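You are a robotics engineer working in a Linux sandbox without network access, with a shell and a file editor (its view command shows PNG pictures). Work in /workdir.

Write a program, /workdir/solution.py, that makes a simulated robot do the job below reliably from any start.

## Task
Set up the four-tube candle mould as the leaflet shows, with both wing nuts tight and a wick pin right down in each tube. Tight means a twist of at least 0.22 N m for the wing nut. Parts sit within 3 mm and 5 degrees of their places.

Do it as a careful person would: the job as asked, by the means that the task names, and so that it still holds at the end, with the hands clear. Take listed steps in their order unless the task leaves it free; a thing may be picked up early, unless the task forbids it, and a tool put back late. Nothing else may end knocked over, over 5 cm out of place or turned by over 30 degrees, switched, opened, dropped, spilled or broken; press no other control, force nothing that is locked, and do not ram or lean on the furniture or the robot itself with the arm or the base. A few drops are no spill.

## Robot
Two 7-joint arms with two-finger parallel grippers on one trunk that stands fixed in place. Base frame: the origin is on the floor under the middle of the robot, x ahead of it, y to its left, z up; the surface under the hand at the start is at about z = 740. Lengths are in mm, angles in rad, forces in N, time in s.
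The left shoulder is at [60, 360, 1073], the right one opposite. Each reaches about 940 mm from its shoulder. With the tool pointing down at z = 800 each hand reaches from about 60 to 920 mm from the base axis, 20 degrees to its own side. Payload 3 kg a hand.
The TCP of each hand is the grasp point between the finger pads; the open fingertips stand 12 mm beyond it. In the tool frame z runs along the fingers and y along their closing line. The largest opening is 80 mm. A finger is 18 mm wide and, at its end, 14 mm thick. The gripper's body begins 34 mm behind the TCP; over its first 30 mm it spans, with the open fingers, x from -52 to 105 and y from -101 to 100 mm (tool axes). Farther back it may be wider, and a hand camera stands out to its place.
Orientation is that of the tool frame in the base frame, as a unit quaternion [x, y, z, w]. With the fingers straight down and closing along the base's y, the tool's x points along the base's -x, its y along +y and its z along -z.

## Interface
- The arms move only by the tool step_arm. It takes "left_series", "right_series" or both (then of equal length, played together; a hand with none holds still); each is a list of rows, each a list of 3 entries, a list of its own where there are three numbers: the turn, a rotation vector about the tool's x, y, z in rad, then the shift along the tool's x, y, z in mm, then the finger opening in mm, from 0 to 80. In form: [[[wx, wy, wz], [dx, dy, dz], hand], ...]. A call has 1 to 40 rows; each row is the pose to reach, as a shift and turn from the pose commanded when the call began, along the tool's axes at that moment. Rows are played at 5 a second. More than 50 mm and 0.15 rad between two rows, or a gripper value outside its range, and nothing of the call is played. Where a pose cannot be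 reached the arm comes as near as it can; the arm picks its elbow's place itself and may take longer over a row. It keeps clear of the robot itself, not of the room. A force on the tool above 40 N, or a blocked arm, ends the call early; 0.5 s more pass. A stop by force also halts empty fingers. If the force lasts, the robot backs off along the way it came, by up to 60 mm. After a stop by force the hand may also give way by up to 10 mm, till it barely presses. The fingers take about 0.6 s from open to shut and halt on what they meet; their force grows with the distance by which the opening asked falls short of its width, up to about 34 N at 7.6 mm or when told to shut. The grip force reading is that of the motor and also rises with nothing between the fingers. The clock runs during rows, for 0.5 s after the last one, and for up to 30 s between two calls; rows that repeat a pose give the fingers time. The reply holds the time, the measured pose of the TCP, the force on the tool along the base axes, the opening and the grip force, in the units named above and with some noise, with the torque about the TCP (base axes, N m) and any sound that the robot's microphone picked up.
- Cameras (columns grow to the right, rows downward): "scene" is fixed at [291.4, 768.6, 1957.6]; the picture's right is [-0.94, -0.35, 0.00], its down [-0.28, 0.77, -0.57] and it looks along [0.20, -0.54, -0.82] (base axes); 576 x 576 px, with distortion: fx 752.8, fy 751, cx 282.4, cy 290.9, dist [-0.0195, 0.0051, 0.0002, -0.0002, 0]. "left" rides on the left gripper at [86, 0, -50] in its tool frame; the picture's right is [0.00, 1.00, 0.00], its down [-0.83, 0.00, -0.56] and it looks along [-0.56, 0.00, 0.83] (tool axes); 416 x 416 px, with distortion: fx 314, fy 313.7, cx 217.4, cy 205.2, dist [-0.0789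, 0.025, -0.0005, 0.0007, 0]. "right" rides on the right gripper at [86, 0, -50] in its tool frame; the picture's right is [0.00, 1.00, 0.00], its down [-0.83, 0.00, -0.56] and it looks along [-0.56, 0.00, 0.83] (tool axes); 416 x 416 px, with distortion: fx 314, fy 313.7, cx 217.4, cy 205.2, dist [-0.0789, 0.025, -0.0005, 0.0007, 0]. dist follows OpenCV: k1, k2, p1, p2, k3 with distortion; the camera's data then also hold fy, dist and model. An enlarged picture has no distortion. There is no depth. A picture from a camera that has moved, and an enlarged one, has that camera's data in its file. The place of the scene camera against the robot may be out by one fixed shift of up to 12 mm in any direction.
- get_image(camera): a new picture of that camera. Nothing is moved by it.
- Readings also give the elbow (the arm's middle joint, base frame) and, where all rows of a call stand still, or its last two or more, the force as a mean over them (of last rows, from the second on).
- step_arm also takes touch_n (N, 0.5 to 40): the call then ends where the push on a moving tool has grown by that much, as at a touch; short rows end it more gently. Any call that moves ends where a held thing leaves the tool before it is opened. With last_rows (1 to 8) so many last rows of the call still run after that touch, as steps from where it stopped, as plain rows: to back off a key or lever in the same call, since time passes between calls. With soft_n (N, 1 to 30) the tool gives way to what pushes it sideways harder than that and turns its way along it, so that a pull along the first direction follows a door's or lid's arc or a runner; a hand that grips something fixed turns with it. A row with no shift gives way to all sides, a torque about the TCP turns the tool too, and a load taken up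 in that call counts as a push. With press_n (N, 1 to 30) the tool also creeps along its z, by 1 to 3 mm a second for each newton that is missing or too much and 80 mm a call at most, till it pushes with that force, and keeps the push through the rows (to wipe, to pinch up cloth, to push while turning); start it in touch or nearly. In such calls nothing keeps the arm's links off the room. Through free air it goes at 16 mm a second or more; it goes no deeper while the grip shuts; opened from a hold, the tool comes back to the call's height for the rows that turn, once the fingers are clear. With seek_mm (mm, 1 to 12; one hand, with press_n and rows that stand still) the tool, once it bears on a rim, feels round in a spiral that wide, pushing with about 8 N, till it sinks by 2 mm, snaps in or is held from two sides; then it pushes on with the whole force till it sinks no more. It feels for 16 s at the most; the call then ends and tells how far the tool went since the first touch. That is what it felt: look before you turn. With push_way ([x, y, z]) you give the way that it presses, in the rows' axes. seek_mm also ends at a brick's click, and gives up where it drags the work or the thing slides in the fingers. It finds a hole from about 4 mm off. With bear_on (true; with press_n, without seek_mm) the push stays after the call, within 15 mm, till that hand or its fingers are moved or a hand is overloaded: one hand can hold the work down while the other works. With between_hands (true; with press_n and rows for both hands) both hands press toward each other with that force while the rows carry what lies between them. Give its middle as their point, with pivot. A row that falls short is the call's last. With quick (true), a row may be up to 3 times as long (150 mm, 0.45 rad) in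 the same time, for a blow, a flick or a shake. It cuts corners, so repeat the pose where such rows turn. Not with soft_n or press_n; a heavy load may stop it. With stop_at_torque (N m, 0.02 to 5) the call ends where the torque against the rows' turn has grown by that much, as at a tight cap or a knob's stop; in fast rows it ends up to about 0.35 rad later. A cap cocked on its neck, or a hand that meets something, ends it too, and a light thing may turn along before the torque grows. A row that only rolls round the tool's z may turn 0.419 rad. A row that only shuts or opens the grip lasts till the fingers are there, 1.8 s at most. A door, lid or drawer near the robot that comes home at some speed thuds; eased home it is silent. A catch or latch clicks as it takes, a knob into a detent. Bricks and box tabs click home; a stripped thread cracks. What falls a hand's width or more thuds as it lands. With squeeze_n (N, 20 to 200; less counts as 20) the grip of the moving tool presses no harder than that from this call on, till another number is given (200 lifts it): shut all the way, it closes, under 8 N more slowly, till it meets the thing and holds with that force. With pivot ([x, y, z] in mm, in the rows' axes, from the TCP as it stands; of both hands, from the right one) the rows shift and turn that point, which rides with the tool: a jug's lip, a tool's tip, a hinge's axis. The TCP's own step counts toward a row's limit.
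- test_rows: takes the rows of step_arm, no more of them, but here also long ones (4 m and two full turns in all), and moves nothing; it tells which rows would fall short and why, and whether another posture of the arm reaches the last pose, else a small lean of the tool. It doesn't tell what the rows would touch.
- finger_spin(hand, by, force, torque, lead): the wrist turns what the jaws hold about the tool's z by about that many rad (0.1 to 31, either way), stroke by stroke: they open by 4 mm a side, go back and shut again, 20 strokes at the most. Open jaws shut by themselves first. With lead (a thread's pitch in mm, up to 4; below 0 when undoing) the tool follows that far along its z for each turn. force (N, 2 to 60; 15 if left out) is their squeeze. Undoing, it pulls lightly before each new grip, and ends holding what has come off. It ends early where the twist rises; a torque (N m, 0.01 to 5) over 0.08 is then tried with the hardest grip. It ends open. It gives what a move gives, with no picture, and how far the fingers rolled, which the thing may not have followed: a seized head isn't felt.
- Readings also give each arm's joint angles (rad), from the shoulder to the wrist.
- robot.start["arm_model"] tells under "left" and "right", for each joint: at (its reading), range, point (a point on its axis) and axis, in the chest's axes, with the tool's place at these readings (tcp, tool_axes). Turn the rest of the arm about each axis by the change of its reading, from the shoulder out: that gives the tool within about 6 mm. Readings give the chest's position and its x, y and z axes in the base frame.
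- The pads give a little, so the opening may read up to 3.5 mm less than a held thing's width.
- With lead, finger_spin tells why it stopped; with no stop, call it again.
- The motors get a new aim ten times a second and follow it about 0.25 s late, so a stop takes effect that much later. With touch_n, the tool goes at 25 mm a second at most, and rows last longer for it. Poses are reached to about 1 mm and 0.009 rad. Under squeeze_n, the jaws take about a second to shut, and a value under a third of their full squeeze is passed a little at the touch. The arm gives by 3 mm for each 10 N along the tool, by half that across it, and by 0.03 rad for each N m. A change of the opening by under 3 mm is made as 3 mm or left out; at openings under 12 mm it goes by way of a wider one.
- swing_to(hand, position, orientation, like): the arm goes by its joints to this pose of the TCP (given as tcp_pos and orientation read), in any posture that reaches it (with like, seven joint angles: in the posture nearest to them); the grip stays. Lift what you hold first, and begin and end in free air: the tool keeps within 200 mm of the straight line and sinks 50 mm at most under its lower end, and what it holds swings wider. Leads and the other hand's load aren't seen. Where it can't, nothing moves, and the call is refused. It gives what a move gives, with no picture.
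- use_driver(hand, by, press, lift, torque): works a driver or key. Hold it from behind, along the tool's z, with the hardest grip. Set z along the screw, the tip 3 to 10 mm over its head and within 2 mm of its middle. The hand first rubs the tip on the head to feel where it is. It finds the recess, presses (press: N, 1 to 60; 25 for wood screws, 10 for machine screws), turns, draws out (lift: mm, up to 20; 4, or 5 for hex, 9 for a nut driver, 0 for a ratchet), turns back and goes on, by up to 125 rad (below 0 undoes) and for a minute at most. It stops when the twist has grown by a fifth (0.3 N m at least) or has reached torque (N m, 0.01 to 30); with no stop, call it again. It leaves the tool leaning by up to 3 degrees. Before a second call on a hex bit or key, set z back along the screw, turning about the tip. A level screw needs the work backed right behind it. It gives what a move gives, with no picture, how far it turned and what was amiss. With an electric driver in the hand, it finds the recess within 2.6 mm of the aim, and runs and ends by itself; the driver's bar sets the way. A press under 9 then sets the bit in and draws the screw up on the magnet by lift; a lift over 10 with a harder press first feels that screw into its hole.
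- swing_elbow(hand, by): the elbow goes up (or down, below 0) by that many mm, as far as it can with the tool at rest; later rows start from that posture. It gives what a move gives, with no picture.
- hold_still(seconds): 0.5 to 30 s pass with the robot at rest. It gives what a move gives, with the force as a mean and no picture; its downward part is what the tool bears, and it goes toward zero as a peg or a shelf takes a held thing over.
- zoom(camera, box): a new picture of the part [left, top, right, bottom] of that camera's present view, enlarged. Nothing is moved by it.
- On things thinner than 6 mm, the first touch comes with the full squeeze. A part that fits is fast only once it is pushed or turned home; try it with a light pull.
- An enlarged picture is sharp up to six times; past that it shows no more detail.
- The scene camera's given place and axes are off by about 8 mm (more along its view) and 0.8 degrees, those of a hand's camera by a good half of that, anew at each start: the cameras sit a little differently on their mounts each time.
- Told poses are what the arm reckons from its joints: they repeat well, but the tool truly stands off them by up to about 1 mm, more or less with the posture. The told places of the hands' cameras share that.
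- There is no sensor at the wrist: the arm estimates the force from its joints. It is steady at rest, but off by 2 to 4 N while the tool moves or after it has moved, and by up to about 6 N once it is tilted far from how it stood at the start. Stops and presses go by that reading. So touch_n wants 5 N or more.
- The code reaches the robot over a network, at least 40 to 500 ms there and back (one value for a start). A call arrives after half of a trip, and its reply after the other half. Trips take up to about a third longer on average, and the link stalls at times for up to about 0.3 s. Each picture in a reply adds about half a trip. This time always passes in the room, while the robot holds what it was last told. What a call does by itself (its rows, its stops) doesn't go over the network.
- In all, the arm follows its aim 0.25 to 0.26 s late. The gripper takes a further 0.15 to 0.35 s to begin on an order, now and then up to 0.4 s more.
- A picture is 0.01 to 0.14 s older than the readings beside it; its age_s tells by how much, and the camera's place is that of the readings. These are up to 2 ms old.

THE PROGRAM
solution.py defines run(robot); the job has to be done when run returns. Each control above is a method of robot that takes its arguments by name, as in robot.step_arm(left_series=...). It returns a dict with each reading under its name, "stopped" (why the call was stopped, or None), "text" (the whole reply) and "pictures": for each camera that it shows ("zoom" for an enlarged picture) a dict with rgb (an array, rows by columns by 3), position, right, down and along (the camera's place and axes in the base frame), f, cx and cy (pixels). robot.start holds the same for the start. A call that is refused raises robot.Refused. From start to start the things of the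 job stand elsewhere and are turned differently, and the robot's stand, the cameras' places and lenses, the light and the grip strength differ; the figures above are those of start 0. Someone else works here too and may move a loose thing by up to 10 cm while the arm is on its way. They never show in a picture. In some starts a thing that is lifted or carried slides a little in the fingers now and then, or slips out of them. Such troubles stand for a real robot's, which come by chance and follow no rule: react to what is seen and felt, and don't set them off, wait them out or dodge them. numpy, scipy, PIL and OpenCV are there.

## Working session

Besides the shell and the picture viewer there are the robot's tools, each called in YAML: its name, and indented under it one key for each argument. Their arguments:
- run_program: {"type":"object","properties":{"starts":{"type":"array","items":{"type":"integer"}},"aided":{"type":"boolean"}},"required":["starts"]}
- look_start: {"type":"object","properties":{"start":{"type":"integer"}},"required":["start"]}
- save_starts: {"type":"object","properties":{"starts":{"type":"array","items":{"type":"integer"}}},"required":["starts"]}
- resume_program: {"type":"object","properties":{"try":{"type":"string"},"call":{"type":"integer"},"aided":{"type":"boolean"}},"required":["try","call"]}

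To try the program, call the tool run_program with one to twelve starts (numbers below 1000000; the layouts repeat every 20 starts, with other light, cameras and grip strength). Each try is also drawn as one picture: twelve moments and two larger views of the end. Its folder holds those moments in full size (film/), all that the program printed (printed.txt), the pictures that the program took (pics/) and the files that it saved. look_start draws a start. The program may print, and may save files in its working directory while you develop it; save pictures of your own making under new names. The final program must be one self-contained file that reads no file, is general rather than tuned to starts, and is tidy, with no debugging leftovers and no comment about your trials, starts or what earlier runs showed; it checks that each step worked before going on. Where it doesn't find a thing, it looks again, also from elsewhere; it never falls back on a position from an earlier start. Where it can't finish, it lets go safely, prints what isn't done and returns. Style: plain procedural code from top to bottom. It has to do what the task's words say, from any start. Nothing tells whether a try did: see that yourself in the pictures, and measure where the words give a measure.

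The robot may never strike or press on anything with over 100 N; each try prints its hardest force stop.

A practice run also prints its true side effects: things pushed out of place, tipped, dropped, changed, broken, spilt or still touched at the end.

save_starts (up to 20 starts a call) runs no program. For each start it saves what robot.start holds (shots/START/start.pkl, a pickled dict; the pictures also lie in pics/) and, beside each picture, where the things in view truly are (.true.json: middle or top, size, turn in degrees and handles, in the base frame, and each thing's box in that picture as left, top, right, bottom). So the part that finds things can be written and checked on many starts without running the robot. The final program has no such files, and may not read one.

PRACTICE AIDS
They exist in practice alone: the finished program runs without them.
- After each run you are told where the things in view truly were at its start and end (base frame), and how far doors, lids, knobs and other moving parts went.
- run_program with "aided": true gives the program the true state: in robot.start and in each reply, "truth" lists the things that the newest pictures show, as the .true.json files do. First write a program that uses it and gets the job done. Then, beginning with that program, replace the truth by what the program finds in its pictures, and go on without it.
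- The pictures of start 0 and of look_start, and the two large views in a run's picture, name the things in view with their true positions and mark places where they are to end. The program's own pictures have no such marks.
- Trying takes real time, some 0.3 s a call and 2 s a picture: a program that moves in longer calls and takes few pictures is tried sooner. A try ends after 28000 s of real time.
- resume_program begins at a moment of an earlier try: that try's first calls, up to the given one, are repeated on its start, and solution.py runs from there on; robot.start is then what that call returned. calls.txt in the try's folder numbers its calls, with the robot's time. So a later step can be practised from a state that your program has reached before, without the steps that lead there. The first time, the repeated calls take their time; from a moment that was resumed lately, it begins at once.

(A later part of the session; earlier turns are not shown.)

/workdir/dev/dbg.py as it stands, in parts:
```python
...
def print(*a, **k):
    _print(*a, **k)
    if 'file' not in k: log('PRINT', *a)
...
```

View /workdir/tmp/a.png

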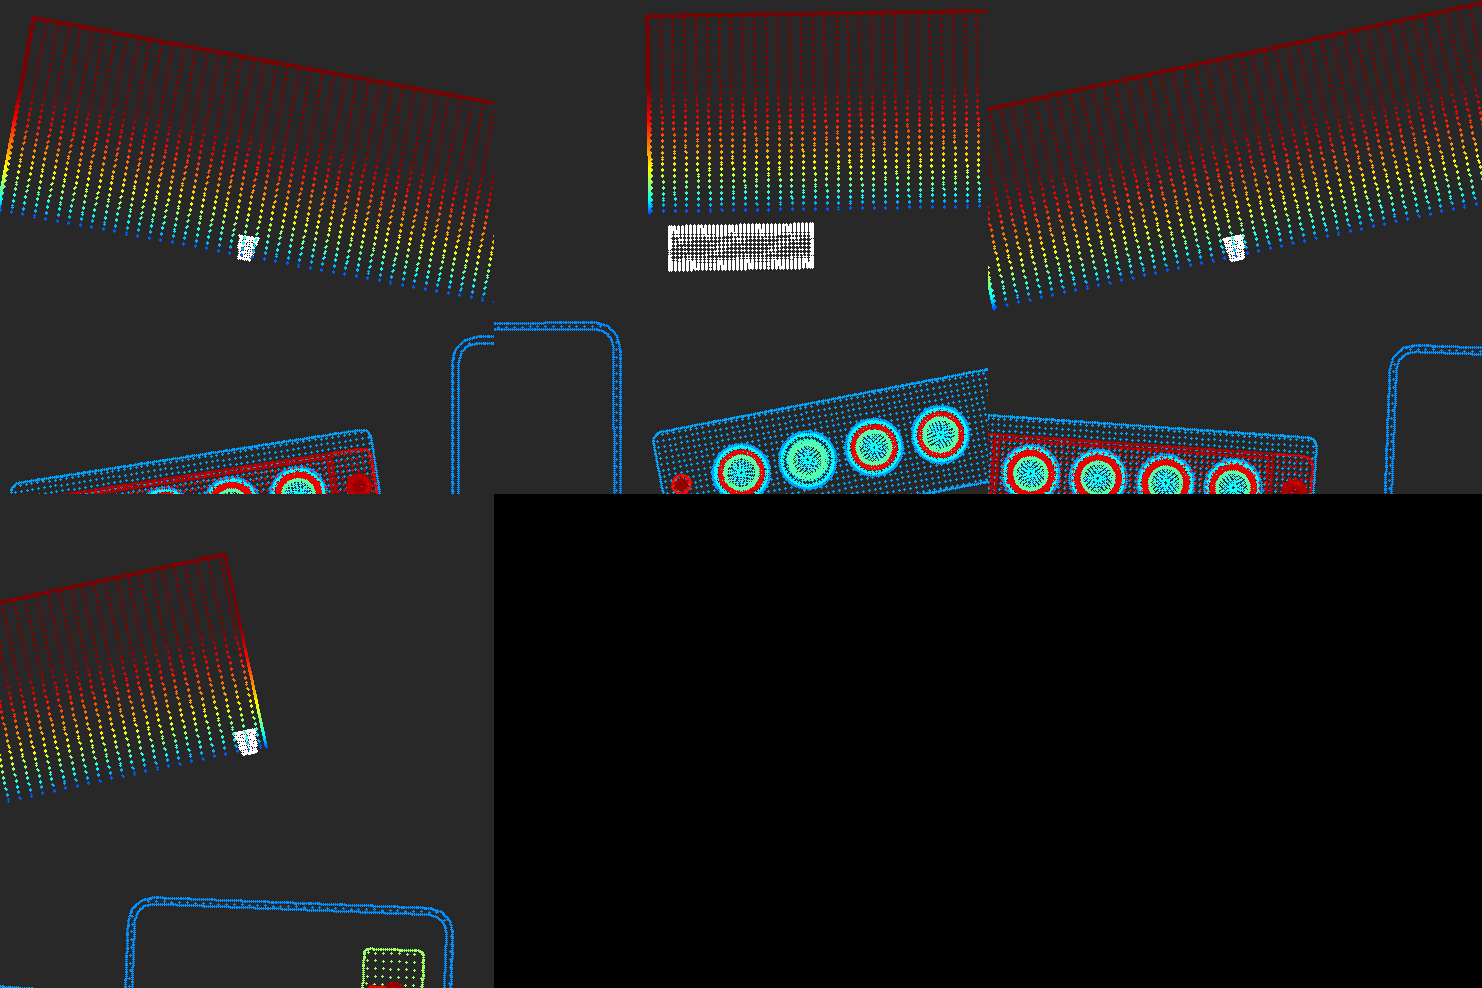

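View /workdir/runs/029_start76/film.png

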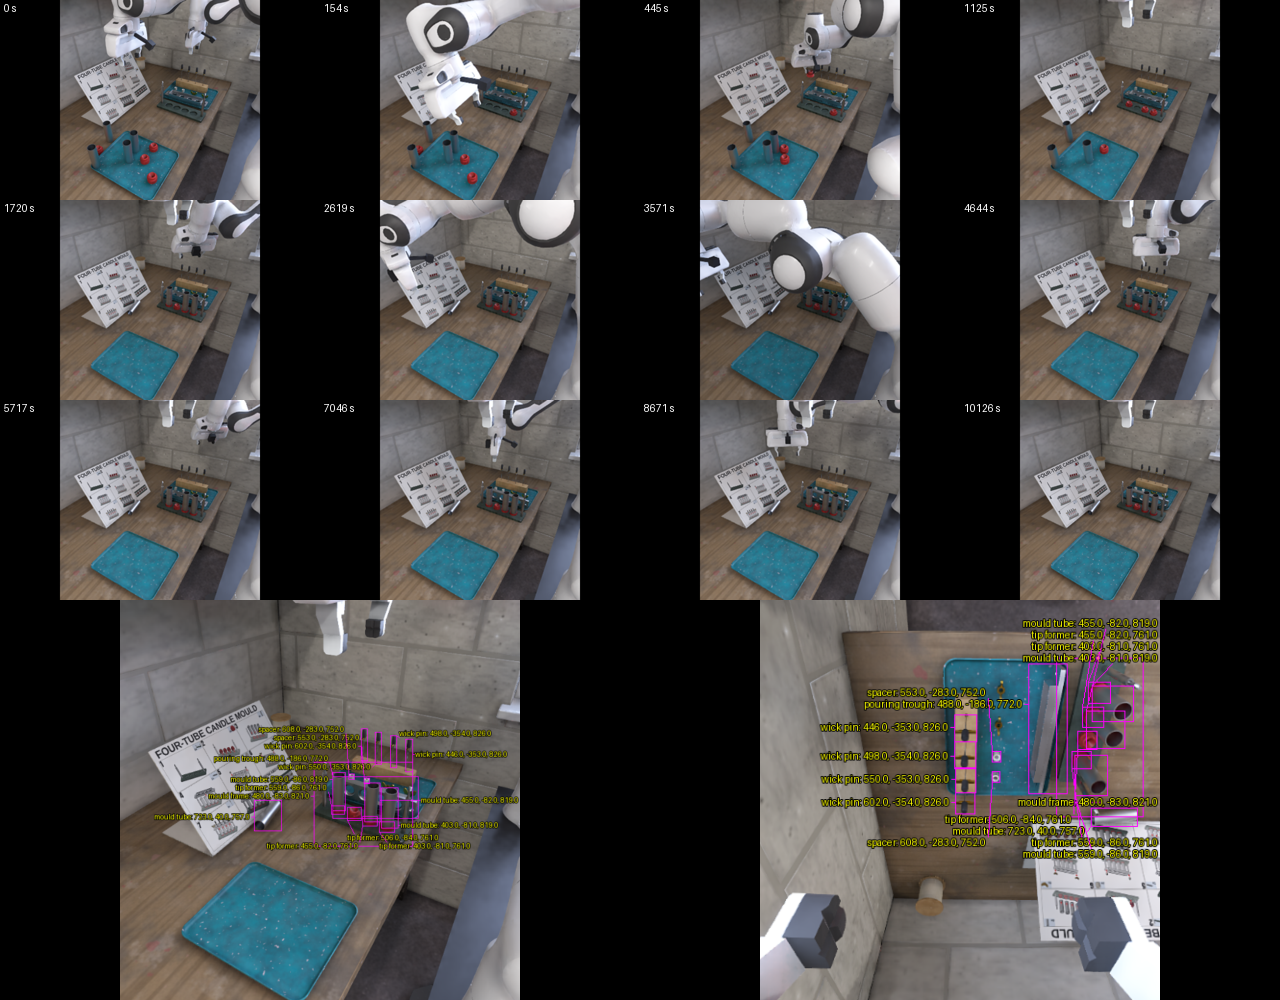

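```bash
cd /workdir; cat src/40_sight.py; awk '/INJECT DROP spacer/{f=1} f{print; if(++n>22) exit}' runs/029_start74/log.txt | cut -c1-220; echo; awk '/INJECT DROP spacer/{c++} c==2{print; if(++n>60) exit}' runs/029_start65/log.txt | grep -v swing_to | cut -c1-220
```

```text
# ---------------------------------------------------------------- seeing things

# Each colour's span of log(red / green), of log(blue / green) and of log(brightness / the picture's usual one).
COLOURS = {"red": ((0.45, 9), (-0.25, 9), (-9, 9)), "green": ((-0.36, -0.03), (-0.13, 0.11), (-9, 0.4)),
           "brass": ((0.0, 0.5), (-9, -0.36), (-9, 9)), "wood": ((0.04, 0.3), (-0.42, -0.12), (0.2, 9)),
           "dark": ((-0.2, 0.14), (0.0, 0.28), (-9, 0.0)), "white": ((-0.16, 0.12), (-0.1, 0.17), (0.3, 9)),
           "grey": ((-0.17, 0.11), (-0.05, 0.22), (-0.3, 9)), "teal": ((-9, -0.38), (-0.1, 9), (-9, 9)),
           "steel": ((-0.6, 0.2), (-0.08, 0.3), (-9, 9))}


def things(*kinds):
    return [thing for thing in THINGS if thing["kind"] in kinds]


def middle_of(thing):
    return apply(thing["place"], SHAPES[thing["kind"]]["box"].mean(0))


def skin_of(thing):
    return apply(thing["place"], SHAPES[thing["kind"]]["skin"])


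def carry_parts(thing):
    """The parts that sit in a thing, if it is the frame, moved along to where that is."""
    parts = [part for part in THINGS if "seat" in part and thing["kind"] == "frame"]
    for part in parts:
        part["place"] = thing["place"] @ part["seat"]
    return parts


def unhidden(points, eye, screens):
    """Which points an eye sees past the given things."""
    steps = np.r_[0.7:30:1.0, 30:220:2.5]
    ways, seen = unit(eye - points), np.ones(len(points), bool)
    for screen in screens:
        low, high = SHAPES[screen["kind"]]["box"]
        near = np.linalg.norm(np.cross(middle_of(screen) - points, ways), axis=1) < np.linalg.norm(high - low) / 2
        samples = apply(np.linalg.inv(screen["place"]), points[near, None] + ways[near, None] * steps[:, None])
        solid = ((samples > low) & (samples < high)).all(-1)
        solid[solid] = solid_at(SHAPES[screen["kind"]]["pieces"], samples[solid])
        seen[near] &= ~solid.any(1)
    return seen


def edges_of(thing, eye):
    """Points on a thing's edges and outline as an eye would have them, and the directions there."""
    form, place = SHAPES[thing["kind"]], thing["place"]
    curves = [piece_edges(piece, form["spacing"], apply(np.linalg.inv(place), eye)) for piece in form["pieces"]]
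    points, ways = (np.concatenate(column) for column in zip(*curves))
    return apply(place, points), ways @ place[:3, :3].T


def shown(view, thing, points):
    """Which of a thing's points a view shows; a view with a focus shows only what is near that."""
    seen = in_sight(view, project(view, points))
    if "focus" in view:
        seen &= np.linalg.norm(points - view["focus"], axis=1) < view["reach"]
    screens = [thing] + [other for other in THINGS if other is not thing]
    seen[seen] = unhidden(points[seen], view["camera"][:3, 3], screens)
    return seen


def edge_map(image, blur, power):
    """Edge strength at each pixel as a vector at twice the gradient's angle; power 1 levels all strong edges."""
    smooth = cv2.GaussianBlur(image.astype(np.float32), (0, 0), blur)
    gx, gy = cv2.Scharr(smooth, cv2.CV_32F, 1, 0), cv2.Scharr(smooth, cv2.CV_32F, 0, 1)
    xx, yy, xy = (gx * gx).sum(-1), (gy * gy).sum(-1), (gx * gy).sum(-1)
    grain = 4 * np.percentile(np.append((xx + yy)[xx + yy > 0], np.float32(1)), 35)
    return np.stack([xx - yy, 2 * xy], -1) / grain / ((xx + yy) / grain + 1)[..., None] ** power


def edge_codes(ways):
    """What edge_map gives on an edge that runs along each of these flat directions."""
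    x, y = np.moveaxis(unit(ways), -1, 0)
    return np.stack([y * y - x * x, -2 * x * y], -1)


def colour_map(view, colour):
    """How surely each pixel has a colour, from 0 to 1."""
    red, green, blue = np.moveaxis(np.log(cv2.GaussianBlur(view["rgb"].astype(np.float32), (0, 0), 0.7) + 4), -1, 0)
    light = np.logaddexp(np.logaddexp(red, green), blue)
    sureness = np.ones_like(red)
    for value, (low, high), soft in zip((red - green, blue - green, light - np.median(light)), COLOURS[colour],
                                        (0.06, 0.06, 0.2)):
        sureness *= np.clip(np.minimum(value - low, high - value) / soft + 0.5, 0, 1)
    return sureness


def look_up(image, pixels):
    """An image's values at rows of pixels."""
    return cv2.remap(image, pixels.astype(np.float32), None, cv2.INTER_LINEAR)


def outline_in(view, thing):
    """The points on a thing's edges that a view shows, with their pixels and edge codes."""
    curves = [edges_of(part, view["camera"][:3, 3]) for part in [thing] + carry_parts(thing)]
    points, ways = (np.concatenate(column) for column in zip(*curves))
    seen = shown(view, thing, points)
    pixels = project(view, points[seen])
    return points[seen], pixels, edge_codes(project(view, points[seen] + 0.1 * ways[seen]) - pixels)


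def nudge(step, pivot):
    """The motion by a shift in mm and a turn in degrees, both given in the frame of the pivot."""
    return pivot @ pose(step[:3], turn(step[3:], 1.0)) @ np.linalg.inv(pivot)


def fit(thing, views, slack, pivot=None):
    """Move a thing's place a little, till its edges lie on those in the pictures.

    slack is how far it is likely to be off along and round the pivot's axes, by default level ones at its middle.
    """
    random = np.random.default_rng(0)
    pivot = pose(skin_of(thing).mean(0)) if pivot is None else pivot
    slack, start = np.array(slack, float), thing["place"]
    mean = np.zeros(6)
    for share, runs in ((1.0, 2), (0.45, 3), (0.08, 1)):
        base, terms = mean, []
        for view in views:
            points, pixels, codes = outline_in(view, thing)
            if len(points) > 8:
                slopes = np.stack([project(view, apply(nudge(0.1 * step, pivot), points)) - pixels
                                   for step in np.eye(6)]) / 0.1
                reach = share * np.sqrt(((slack[:, None, None] * slopes) ** 2).sum(0).mean())
                kept = slice(None, None, len(points) * len(views) // 1200 + 1)
                terms.append((edge_map(view["rgb"], np.clip(reach / 5, 0.9, 3.5), 0.85), pixels[kept], codes[kept],
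                              slopes[:, kept]))
        if not terms:
            return

        def merit(trials):
            total = sum(np.einsum("tpc,pc->t", look_up(edges, pixels + np.tensordot(trials - base, slopes, 1)), codes)
                        for edges, pixels, codes, slopes in terms)
            return np.log(np.maximum(total, 1e-3)) - 0.004 * ((trials / (slack + 1e-9)) ** 2).sum(1)

        ends = [base]
        for _ in range(runs):
            mean, spread = base, np.diag(share * slack)
            for _ in range(7):
                trials = mean + random.normal(size=(250, 6)) @ spread
                best = trials[np.argsort(-merit(trials))[:20]]
                spread = np.linalg.qr((best - 0.5 * best[0] - 0.5 * best.mean(0)) / np.sqrt(20), mode="r")
                mean = 0.5 * best[0] + 0.5 * best.mean(0)
            ends.append(mean)
        mean = ends[np.argmax(merit(np.array(ends)))]
        thing["place"] = nudge(mean, pivot) @ start


def matches(thing, views, blur):
    """How well the pictures bear out each visible point on a thing's edges, from -1 to 1."""
    values = [np.zeros(5)]
    for view in views:
        _, pixels, codes = outline_in(view, thing)
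        if len(pixels):
            values.append((look_up(edge_map(view["rgb"], blur, 1.0), pixels[None])[0] * codes).sum(-1))
    return np.concatenate(values)


def support(thing, views):
    """How well the pictures bear out a thing where it is thought to be, from 0 to 1."""
    return matches(thing, views, 0.9).mean()


def fit_spin(pin, views, span):
    """Turn a pin about its own axis, by up to a span of degrees, till its crossbar is where the pictures have it."""
    guess, merits = pin["place"], {}
    for angle in range(-span, span + 1, 3):
        pin["place"] = guess @ pose([0, 0, 0], rot_z(angle))
        merits[angle] = (matches(pin, views, 1.5) - 0.4).sum() - 0.05 * abs(angle)
    pin["place"] = guess @ pose([0, 0, 0], rot_z(max(merits, key=merits.get)))
    fit(pin, views, (0.5, 0.5, 0.5, 0.3, 0.3, 2), pin["place"])


def colour_share(thing, views):
    """How much of a thing's visible surface has its colour in the pictures."""
    colours, shares = SHAPES[thing["kind"]]["colours"], []
    for colour in set(colours) - {"any"}:
        skin = skin_of(thing)[colours == colour]
        skin, values = skin[::len(skin) // 200 + 1], [np.zeros(1)]
        for view in views:
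            pixels = project(view, skin[shown(view, thing, skin)])
            if len(pixels):
                values.append(look_up(colour_map(view, colour), pixels[None])[0])
        shares.append(np.concatenate(values).mean())
    return np.mean(shares)
[402 1072] INJECT DROP spacer [ 423.59 -161.83  774.54]
[404 1075]   shut 0.0
[406 1080] swing_to r {'hand': 'right'} pos [491.6  28.7 951.4] F [-0.1 -0.3 -1.9] M [-0.18 -0.3   0.08] open 0.0 | 
[407 1082] swing_to r {'hand': 'right'} pos [464.4 221.6 951.2] F [-0.3 -0.4  0.3] M [-0.08  0.03  0.03] open 0.0 | 
[409 1083] PRINT Setback: the spacer slipped out of the fingers
[410 1086] hold_still r {'seconds': 1.5} pos [464.4 221.6 951.1] F [ 0.5 -0.6  0.4] M [0.03 0.   0.15] open 0.0 | 
[410 1086]   let go spacer [464.51 220.97 934.63] F [ 0.5 -0.6  0.4]
[413 1089]   fit#71 spacer  [ 0.57  1.38 -5.22] [-2.4  -2.47  0.  ] sup 0.28 at [465.11 222.13 871.88]
[413 1089]   fit#72 spacer  [ 0.84 -3.42 -2.88] [-1.31 12.14  0.  ] sup 0.10 at [464.15 217.42 932.1 ]
[414 1092] swing_to r {'hand': 'right'} pos [ 537.3    2.6 1171.8] F [-0.2  0.1  0.2] M [-0.07 -0.06 -0.12] open 25.9 | 
[415 1094] swing_to r {'hand': 'right'} pos [ 477.  -211.8 1289.2] F [-0.4  1.6 -1.5] M [-0.43 -0.19  0.16] open 25.9 | 
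[416 1095] swing_to r {'hand': 'right'} pos [ 329.9 -350.5 1329.9] F [ 0.9  0.4 -0.6] M [-0.13  0.03  0.18] open 25.9 | 
[419 1100] swing_to l {'hand': 'left'} pos [ 472.8  217.2 1076.5] F [-0.2 -0.5 -1.3] M [0.04 0.17 0.07] open 80.0 | 
[422 1105] swing_to l {'hand': 'left'} pos [ 442.8  281.8 1070.4] F [ 0.3 -1.6 -0.5] M [ 0.35  0.22 -0.14] open 80.0 | 
[425 1109] swing_to l {'hand': 'left'} pos [ 476.8  229.8 1076.1] F [ 0.5 -0.6  0.3] M [-0.21  0.19 -0.17] open 80.0 | 
[428 1115] swing_to l {'hand': 'left'} pos [ 427.1  162.3 1070. ] F [ 0.8 -0.6 -0.3] M [-0.04  0.25  0.15] open 80.0 | 
[430 1117] search spacer 1 []
[431 1124] swing_to l {'hand': 'left'} pos [ 456.4  150.5 1077.2] F [-0.2 -0.6 -0.4] M [ 0.04  0.03 -0.25] open 80.0 | 
[434 1128] swing_to l {'hand': 'left'} pos [ 426.2  214.6 1070.5] F [ 0.6 -2.1  0.1] M [ 0.22  0.16 -0.3 ] open 80.0 | 
[437 1132] swing_to l {'hand': 'left'} pos [ 459.8  162.8 1076.3] F [ 0.7 -1.4  0.1] M [-0.01  0.1  -0.16] open 80.0 | 
[440 1139] swing_to l {'hand': 'left'} pos [ 410.6   94.  1070.4] F [ 0.9 -0.9 -0.8] M [ 0.17  0.   -0.05] open 80.0 | 
[442 1140] search spacer 1 []
[443 1148] swing_to l {'hand': 'left'} pos [ 459.5  233.5 1067.3] F [ 0.5 -0.7 -1.2] M [0.19 0.07 0.02] open 80.0 | 

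[268 644] INJECT DROP spacer [ 508.3  -143.78  937.55]
[269 646] step_arm r {} pos [ 508.4 -144.9  945.7] F [-0.8 -1.2  0. ] M [0.37 0.03 0.13] open 25.2 | heard: thud
[270 647]   shut 0.0
[273 649] PRINT Setback: the spacer slipped out of the fingers
[274 652] hold_still r {'seconds': 1.5} pos [507.3 -83.9 951.2] F [ 0.1 -1.6  1. ] M [0.35 0.01 0.18] open 0.0 | 
[274 652]   let go spacer [507.38 -83.46 934.34] F [ 0.1 -1.6  1. ]
[277 655]   fit#59 spacer  [-0.87 -1.77 -0.32] [ 1.3   1.28 -0.  ] sup 0.22 at [506.31 -85.71 876.55]
[277 655]   fit#60 spacer  [ 0.16  8.14 -4.1 ] [ 4.25 -1.33 -0.  ] sup 0.34 at [507.63 -75.02 929.67]
[290 674] search spacer 1 [([540, -129, 748], 0)]
[290 674] TAKE spacer right cost 9.4 lean 12 yaw 15 slanted open 32 [ 705.85 -211.44  755.21] to seat
[296 712]   fit#61 spacer  [ 0.24 -0.73  0.2 ] [0. 0. 0.] sup 0.20 at [ 712.59 -210.43  740.2 ]
[297 715] PRINT Setback: the spacer is no longer where it was seen
[298 717] hold_still r {'seconds': 1.5} pos [ 687.8 -215.5  843.1] F [0.8 0.1 2.5] M [0.19 0.01 0.21] open 31.7 | 
[298 717] NO ROUTE right [ 719.5  -210.43 1077.  ]
[312 737] search spacer 1 [([713, -211, 749], 89)]
[321 754]   fit#62 spacer  [ 0.01  3.1  -0.8 ] [0.54 4.26 2.12] sup 0.54 at [ 710.41 -202.12  752.09]
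[321 754]   fit#63 spacer  [-0.05  0.85 -0.01] [-0.53 -0.4   2.53] sup 0.52 at [ 710.33 -202.14  752.94]
[321 754] TAKE spacer right cost 11.5 lean 12 yaw 90 slanted open 32 [ 539.92 -135.56  755.21] to seat
[327 791]   fit#64 spacer  [-0.09  0.29  0.34] [0. 0. 0.] sup 0.85 at [ 539.83 -128.53  740.34]
[328 795] step_arm r {'touch_n': 8.0} pos [ 540.2 -135.2  755.4] F [ 0.   0.6 -0.4] M [ 0.05 -0.1   0.06] open 31.7 | 
[330 799]   width 17.3
[334 803]   fit#65 spacer held [0.25 0.24 0.51] [-0.08 -0.15 -0.12] sup 0.76 at [507.28 -84.28 933.49]
[334 803]   fit#66 frame  [-0.95  0.2   0.25] [0.   0.   0.03] sup 0.66 at [515.13  40.77 740.25]
[336 806]   fit#67 spacer held [-0.25 -0.34 -0.36] [0.17 0.25 0.41] sup 0.82 at [506.66 -83.39 915.38]
[336 806]   fit#68 frame  [0.42 0.54 0.2 ] [0.   0.   0.01] sup 0.60 at [515.55  41.32 740.2 ]
[337 811] step_arm r {'touch_n': 7.0} pos [506.6 -90.5 892.7] F [ 0.8 -0.3  0.1] M [ 0.07 -0.07  0.08] open 17.3 | stopped in row 22 (right hand): touch
[337 811]   let go spacer [507.19 -83.8  877.67] F [ 0.8 -0.3  0.1]
[340 814]   fit#69 spacer  [ 0.07 -0.3   0.19] [-0.14 -0.1  -0.  ] sup 0.80 at [506.92 -83.7  877.59]
[340 814] CHECKPOINT spacer 125
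[340 814] TAKE spacer right cost 9.9 lean 12 yaw 17  open 31 [ 702.9  -213.28  763.11] to rest [ 558.63 -222.24  752.99] tip 90
[346 852]   fit#70 spacer  [-2.26 -1.16 -1.37] [ 1.14  0.82 -2.61] sup 0.29 at [ 708.51 -203.33  751.75]
[347 854] PRINT Setback: the spacer is no longer where it was seen
[348 856] hold_still r {'seconds': 1.5} pos [ 702.4 -213.2  795.5] F [-0.7  2.8  0.9] M [-0.23 -0.12  0.17] open 31.3 | 
[348 856] NO ROUTE right [ 717.52 -211.56 1077.  ]
```

```bash
cd /workdir && awk '/INJECT DROP tube/{f=1} f{print; if(++n>150) exit}' runs/029_start76/log.txt | grep -v swing_to | cut -c1-200; ls runs/029_start76/film runs/029_start76/pics | head -30; ls runs/029_start76/pics | wc -l; df -h /workdir | tail -1
```

```text
[485 1222] INJECT DROP tube [677.11 297.3  827.73]
[487 1225]   shut 0.0
[491 1234] PRINT Setback: the tube slipped out of the fingers
[492 1237] hold_still r {'seconds': 1.5} pos [ 330.2 -349.9 1329. ] F [ 1.7 -2.3  0.4] M [0.38 0.28 0.3 ] open 80.0 | 
[492 1237]   let go tube [556.14 -84.16 807.93] F [ 2.  -0.2 -0.6]
[495 1241]   fit#41 tube  [ 2.24  7.38 -6.34] [-5.64  4.01  0.  ] sup 0.27 at [555.8  -82.12 758.99]
[495 1241]   fit#42 tube  [ 1.64 -1.27  1.79] [10.47 -5.74 -0.  ] sup 0.16 at [563.43 -75.13 810.97]
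[514 1275] search tube 2 []
[526 1307] search tube 2 []
[526 1307] NO ROUTE right [ 706.89  -90.   1077.  ]
[540 1343] search tube 2 []
[556 1381] search tube 2 []
[571 1415] search tube 2 []
[571 1415] NO ROUTE left [ 706.89  150.   1077.  ]
[588 1456] search tube 2 [([677, 298, 795], 0)]
[607 1502] search tube 1 []
[623 1538] search tube 1 []
[639 1575] search tube 1 []
[639 1575] TAKE tube left cost 0.4 lean 0 yaw 15  open 48 [625.27 435.21 842.  ] to seat
[643 1590]   fit#43 tube  [ 0.59 -0.37 -0.39] [0. 0. 0.] sup 0.82 at [625.86 434.84 743.61]
[644 1594] step_arm l {'touch_n': 8.0} pos [626.  435.1 842.3] F [ 0.1 -2.6  1.1] M [0.39 0.08 0.17] open 48.1 | 
[645 1596]   shut 33.9
[646 1598]   width 33.9
[651 1609]   fit#44 tube held [ 0.19 -0.26 -0.02] [0.14 0.16 0.04] sup 0.83 at [556.68 -84.12 807.73]
[651 1609]   fit#45 frame  [ 0.91 -0.56 -0.21] [ 0.    0.   -0.01] sup 0.69 at [479.93 -83.1  739.79]
[653 1613]   fit#46 tube held [-0.17  0.03  0.25] [0.01 0.06 0.17] sup 0.87 at [557.71 -85.82 787.98]
[653 1613]   fit#47 frame  [-0.08  0.11 -0.  ] [0. 0. 0.] sup 0.81 at [479.85 -83.   740.  ]
[654 1618] step_arm l {'touch_n': 7.0} pos [558.  -85.7 862.2] F [ 0.2 -0.9  0.4] M [ 0.18  0.06 -0.04] open 33.9 | stopped in row 17 (left hand): touch
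[654 1618]   let go tube [557.81 -85.62 763.58] F [ 0.2 -0.9  0.4]
[657 1622]   fit#48 tube  [-0.28 -0.6  -0.87] [ 0.02  0.48 -0.  ] sup 0.86 at [557.09 -85.7  763.13]
[657 1622] CHECKPOINT tube -26
[657 1622] TAKE tube left cost 0.1 lean 0 yaw -30  open 48 [676.59 297.56 838.  ] to seat
[662 1633]   fit#49 tube  [ 0.66 -0.27 -0.52] [0. 0. 0.] sup 0.82 at [677.25 297.28 739.48]
[663 1637] step_arm l {'touch_n': 8.0} pos [677.3 297.1 837.8] F [ 0.3 -1.3 -0.2] M [0.42 0.12 0.09] open 47.8 | 
[664 1639]   shut 33.9
[665 1641]   width 33.9
[669 1648]   fit#50 tube held [ 0.15 -0.25 -0.57] [ 0.15  0.09 -0.26] sup 0.82 at [453.49 -82.52 808.25]
[669 1648]   fit#51 frame  [-0.04  0.64 -0.16] [ 0.  0. -0.] sup 0.76 at [479.81 -82.36 739.84]
[671 1652]   fit#52 tube held [ 0.02 -0.01  0.01] [-0.03  0.03  0.01] sup 0.88 at [454.78 -81.78 788.03]
[671 1652]   fit#53 frame  [-0.   -0.2   0.04] [ 0.  0. -0.] sup 0.78 at [479.81 -82.56 740.04]
[672 1657] step_arm l {'touch_n': 7.0} pos [454.4 -82.1 861.9] F [ 0.3 -1.4  1.1] M [0.26 0.13 0.13] open 33.9 | stopped in row 17 (left hand): touch
[672 1657]   let go tube [453.69 -82.31 763.95] F [ 0.3 -1.4  1.1]
[675 1661]   fit#54 tube  [-0.03 -0.19 -0.43] [0.08 0.05 0.  ] sup 0.90 at [453.73 -81.97 763.61]
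[675 1661] CHECKPOINT tube 26
[675 1661] PRINT Setback: no tube can be brought to its seat
[676 1664] hold_still r {'seconds': 1.5} pos [ 330.5 -350.1 1329.8] F [-0.4 -1.6  0. ] M [0.39 0.03 0.23] open 80.0 | 
[695 1699] search tube 1 []
[707 1727] search tube 1 []
[707 1727] NO ROUTE right [ 706.89  -90.   1077.  ]
[721 1762] search tube 1 []
[737 1798] search tube 1 []
runs/029_start76/film:
00_0s.png
01_154s.png
02_445s.png
03_1125s.png
04_1720s.png
05_2619s.png
06_3571s.png
07_4644s.png
08_5717s.png
09_7046s.png
10_8671s.png
11_10126s.png

runs/029_start76/pics:
000_left.json
000_left.png
000_right.json
000_right.png
000_scene.json
000_scene.png
002_left.json
002_left.png
003_right.json
003_right.png
006_left.json
006_left.png
007_right.json
007_right.png
010_left.json
2202
/dev/vda        252G   12G   70G  15% /
```

```bash
cd /workdir && for f in runs/*/log.txt; do awk -v f=${f#runs/} '/TAKE/{k=$4; n++} /left the tool/ && !/Setback|GO FAILED/{match($0,/pos \[[^]]*\]/); p=substr($0,RSTART,RLENGTH); printf "%s take#%d %s %s %s -> ", substr(f,1,length(f)-8), n, k, $3, p; w=1} w&&/search/{ $1="";$2=""; print; w=0} END{if(w)print ""}' $f; done | cut -c1-190; ls runs | wc -l
```

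```text
014_start0 take#0  step_arm pos [461.4 -22.4 917.3] -> 
019_start12 take#20 pin step_arm pos [ 850.6 -271.9  775. ] ->   search pin 1 [([840, -256, 745], 87)]
019_start12 take#21 pin step_arm pos [ 825.8 -258.   834.2] ->   search pin 1 [([820, -234, 745], 87)]
019_start18 take#1 former step_arm pos [608.9   1.5 789.6] -> 019_start18 take#6 tube step_arm pos [594.1 389.2 874.8] ->   search tube 1 [([595, 389, 799], 0)]
020_start30 take#4 former step_arm pos [344.3 325.4 796.3] ->   search former 1 [([340, 328, 759], 0)]
020_start34 take#2 former step_arm pos [412.9 338.7 796.9] ->   search former 1 [([411, 340, 759], 0)]
022_start51 take#6 tube step_arm pos [520.1 415.3 875.8] ->   search tube 1 [([533, 363, 763], 88)]
023_start23 take#18 pin step_arm pos [ 463.4 -241.1  867.1] ->   search pin 4 [([517, -294, 749], 88), ([496, -401, 827], 1), ([549, -401, 827], 1), ([446, -401, 826], 0)]
023_start55 take#13 nut swing_to pos [ 334.1 -201.   811.8] ->   search nut 1 [([306, -180, 748], 91)]
023_start55 take#14 nut step_arm pos [ 305.4 -172.2  778.6] ->   search nut 1 [([305, -179, 748], 93)]
024_start29 take#15 nut swing_to pos [ 543.6 -152.1  926.7] ->   search nut 1 [([540, -135, 751], 0)]
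024_start75 take#14 nut step_arm pos [ 361.3 -261.6  886.5] ->   search nut 1 [([363, -263, 755], 0)]
024_start75 take#20 pin step_arm pos [ 610.2 -457.6  883.9] ->   search pin 2 [([606, -409, 754], 92), ([505, -405, 826], 1)]
025_start48 take#4 former step_arm pos [425.9 319.1 884.8] ->   search former 1 [([429, 320, 759], 0)]
025_start48 take#7 former step_arm pos [379.9 376.3 892.2] ->   search former 1 [([379, 376, 759], 0)]
025_start52 take#18 pin step_arm pos [688.4 -25.8 850.9] ->   search pin 1 [([754, -32, 744], 87)]
025_start95 take#3 former step_arm pos [402.8 244.1 796.5] ->   search former 1 [([403, 246, 759], 0)]
025_start95 take#6 tube step_arm pos [544.3 381.1 874.8] ->   search tube 1 [([546, 383, 799], 0)]
028_start43 take#1 former swing_to pos [587.9 -58.1 977.8] ->   search former 1 [([710, 73, 755], 180)]
028_start50 take#14 pin step_arm pos [ 633.  -456.6  881.4] ->   search pin 1 [([598, -412, 755], 93)]
028_start53 take#1 former step_arm pos [424.4 444.2 797.1] ->   search former 1 [([422, 444, 759], 0)]
028_start72 take#14 nut step_arm pos [ 561.  -215.   904.6] ->   search nut 1 [([668, -256, 752], 89)]
028_start72 take#15 nut step_arm pos [ 676.1 -236.8  892.9] ->   search nut 1 [([648, -268, 755], 0)]
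029_start69 take#16 trough step_arm pos [ 562.7 -214.6  848.9] ->   search trough 1 [([563, -213, 756], 0)]
029_start74 take#1 former step_arm pos [414.2 480.6 935.4] ->   search former 1 [([414, 480, 759], 0)]
029_start74 take#7 former step_arm pos [262.1 242.  792.6] ->   search former 1 [([257, 226, 755], 0)]
029_start76 take#2 former step_arm pos [393.5 374.7 894.5] ->   search former 1 [([392, 375, 759], 0)]
029_start76 take#5 former step_arm pos [462.8 317.6 796.5] ->   search former 1 [([464, 318, 759], 0)]
029_start76 take#8 tube step_arm pos [589.9  83.5 873.3] ->   search tube 1 []
029_start78 take#18 pin step_arm pos [ 497.5 -304.4  935.2] ->   search pin 1 [([499, -303, 826], 1)]
108
```

```bash
cd /workdir && awk '/INJECT DROP tube/{f=1} f{print; if(++n>40) exit}' runs/029_start63/log.txt | grep -v swing_to | cut -c1-200 | head -20; cat dev/fm.py; grep -n "fit#7[1-9]\|search spacer" runs/029_start65/log.txt | head -20| cut -c1-200;  grep -n "fit#7[3-9]\|search spacer" runs/029_start74/log.txt | head -20| cut -c1-200
```

```text
[181 409] INJECT DROP tube [584.59 156.09 973.73]
[182 411] step_arm l {} pos [ 584.8  154.6 1017.4] F [-0.4  0.  -1.3] M [-0.07  0.08 -0.01] open 40.7 | heard: thud
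[183 412]   shut 0.0
[187 417] PRINT Setback: the tube slipped out of the fingers
[188 419] hold_still r {'seconds': 1.5} pos [ 329.1 -350.5 1329.1] F [-0.4 -0.9  0.2] M [-0.1  -0.11 -0.1 ] open 80.0 | 
[188 419]   let go tube [560.96 -35.52 808.23] F [ 0.6 -0.9  1.1]
[191 423]   fit#41 tube  [-7.07 -1.38 -6.28] [ 2.07 -3.9  -0.  ] sup 0.26 at [557.17 -35.51 758.47]
[191 423]   fit#42 tube  [-5.55 -2.41 -6.14] [15.7   1.56  0.  ] sup 0.24 at [554.09 -24.64 804.9 ]
[209 453] search tube 1 [([714, 67, 758], 90)]
[209 453] NO ROUTE left [731.15  66.98 987.53]
[221 477]   fit#43 tube  [ 0.1  -1.13 -0.12] [-0.95 -0.18 -2.46] sup 0.84 at [713.44 122.1  757.7 ]
[221 477]   fit#44 tube  [-0.01  0.04 -0.01] [ 0.02  0.01 -0.16] sup 0.85 at [713.43 122.11 757.74]
[221 477] TAKE tube left cost 0.1 lean 0 yaw -15  open 48 [538.   236.85 842.  ] to seat
[226 486]   fit#45 tube  [0.02 0.21 0.11] [0. 0. 0.] sup 0.89 at [538.02 237.06 744.11]
[227 490] step_arm l {'touch_n': 8.0} pos [538.3 237.1 842.2] F [ 0.3  0.1 -1.1] M [-0.06  0.    0.05] open 48.0 | 
[228 492]   shut 33.7
[229 494]   width 33.7
[234 501]   fit#46 tube held [ 0.23 -0.4   0.53] [-0.3  -0.27 -0.12] sup 0.90 at [561.31 -37.05 807.78]
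[234 501]   fit#47 frame  [-0.66  0.81 -0.24] [ 0.    0.   -0.01] sup 0.83 at [555.34  -9.55 739.76]
[236 504]   fit#48 tube held [ 0.07 -0.04 -0.47] [-0.01 -0.06  0.26] sup 0.90 at [560.75 -35.26 788.25]
import sys,cv2,glob,numpy as np
sys.path.insert(0,'/workdir/dev')
run=glob.glob('/workdir/runs/%s'%sys.argv[1])[0]; cols=int(sys.argv[2]); size=int(sys.argv[3]); ims=[]
for a in sys.argv[4:]:
    for k in (range(int(a.split('-')[0]),int(a.split('-')[1])+1) if '-' in a else [int(a)]):
        im=cv2.imread('%s/fits/%03d.jpg'%(run,k))
        if im is None: continue
        im=cv2.resize(im,(size,size),interpolation=cv2.INTER_AREA); cv2.putText(im,str(k),(4,18),0,0.6,(0,255,255),2); ims.append(im)
while len(ims)%cols: ims.append(ims[0]*0)
cv2.imwrite('/workdir/tmp/a.png',np.vstack([np.hstack(ims[i:i+cols]) for i in range(0,len(ims),cols)]))
10:[22 39] search spacer 2 [([469, -274, 752], 0), ([561, -269, 752], 0)]
196:[258 595] search spacer 1 [([712, -210, 748], 0)]
216:[290 674] search spacer 1 [([540, -129, 748], 0)]
229:[312 737] search spacer 1 [([713, -211, 749], 89)]
264:[363 877] search spacer 1 [([693, -36, 749], 89)]
269:[370 894]   fit#71 spacer  [ -2.74 -10.63   1.87] [-8.78  0.15  0.74] sup 0.84 at [687.04 -39.72 738.36]
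270:[370 894]   fit#72 spacer  [-0.12 -0.61 -0.01] [-0.25 -0.3  -3.59] sup 0.86 at [687.14 -39.81 737.75]
279:[384 944] search spacer 1 [([738, -247, 749], 89)]
284:[391 957]   fit#73 spacer  [ -3.18 -10.12   1.42] [-8.68 -0.69  2.25] sup 0.70 at [ 732.09 -251.23  738.87]
285:[391 957]   fit#74 spacer  [ 0.84 -0.5  -0.03] [-0.14 -0.1  -4.55] sup 0.75 at [ 731.94 -250.38  738.4 ]
295:[406 1008] search spacer 1 [([693, -34, 749], 89)]
300:[413 1022]   fit#75 spacer  [  4.3  -11.43   1.56] [-8.39 -1.22 -8.58] sup 0.82 at [685.07 -31.01 737.56]
301:[413 1022]   fit#76 spacer  [-0.76 -0.79  0.06] [-0.08 -0.41  2.69] sup 0.81 at [685.41 -31.82 736.91]
330:[433 1059]   fit#77 nut  [2.54 0.63 0.2 ] [  0.63  -1.19 -11.71] sup 0.80 at [ 372.1  -310.63  752.6 ]
331:[433 1059]   fit#78 nut  [-0.03 -0.01  0.03] [-0.29 -0.37 -5.18] sup 0.81 at [ 372.12 -310.59  752.59]
334:[438 1098]   fit#79 nut  [ 0.18 -0.2   0.22] [0.   0.   0.51] sup 0.84 at [ 426.13 -285.52  744.22]
10:[22 44] search spacer 2 [([558, -233, 752], 0), ([483, -249, 752], 0)]
318:[430 1117] search spacer 1 []
323:[442 1140] search spacer 1 []
329:[455 1166] search spacer 1 []
337:[469 1193] search spacer 1 [([684, 60, 749], 89)]
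342:[476 1207]   fit#73 spacer  [  0.7  -11.09   2.09] [-8.25  0.39 -1.83] sup 0.81 at [678.24  61.73 737.9 ]
343:[476 1207]   fit#74 spacer  [-0.32 -0.43  0.03] [-0.22  0.03  1.35] sup 0.88 at [678.26  61.39 737.49]
352:[490 1260] search spacer 1 [([685, 60, 749], 89)]
357:[497 1273]   fit#75 spacer  [ -3.29 -11.44   1.59] [-8.13 -0.01  2.34] sup 0.88 at [677.46  58.03 737.55]
358:[497 1273]   fit#76 spacer  [-0.54 -0.45  0.01] [-0.17 -0.05 -2.54] sup 0.86 at [677.44  57.5  737.09]
367:[511 1326] search spacer 1 [([687, 70, 749], 89)]
372:[518 1341]   fit#77 spacer  [  1.95 -10.74   1.67] [-8.18  0.51  3.  ] sup 0.83 at [680.17  72.9  738.25]
373:[518 1341]   fit#78 spacer  [-0.   -0.38  0.01] [-0.23 -0.25 -3.62] sup 0.82 at [680.24  72.91 737.88]
401:[536 1387]   fit#79 nut  [ 0.73  0.26 -0.18] [0.   0.   0.04] sup 0.88 at [ 353.15 -232.83  743.82]
```

```bash
cd /workdir && python3 dev/fm.py 029_start65 3 480 61 62 70 71 73; cp tmp/a.png tmp/b.png; python3 dev/fm.py 029_start63 1 640 44; cp tmp/a.png tmp/c.png; python3 - <<'EOF'
import cv2,glob,numpy as np
fs=[f for f in sorted(glob.glob('/workdir/runs/029_start76/pics/5[0-9][0-9]_*.png')) if 'zoom' not in f]
print([f.split('/')[-1] for f in fs])
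fs=fs[:4]+fs[8:12]+fs[20:24]
ims=[cv2.imread(f) for f in fs]
cv2.imwrite('/workdir/tmp/a.png',np.vstack([np.hstack(ims[i:i+4]) for i in (0,4,8)]))
EOF
```

```text
['554_right.png', '558_right.png', '561_right.png', '564_right.png', '567_right.png', '570_right.png', '573_right.png', '576_right.png', '581_right.png', '584_right.png', '587_right.png', '591_right.png', '598_left.png']Traceback (most recent call last):
  File "<stdin>", line 6, in <module>
    return _nx.concatenate(arrs, 1, dtype=dtype, casting=casting)
           ~~~~~~~~~~~~~~~^^^^^^^^^^^^^^^^^^^^^^^^^^^^^^^^^^^^^^^
ValueError: need at least one array to concatenate
```

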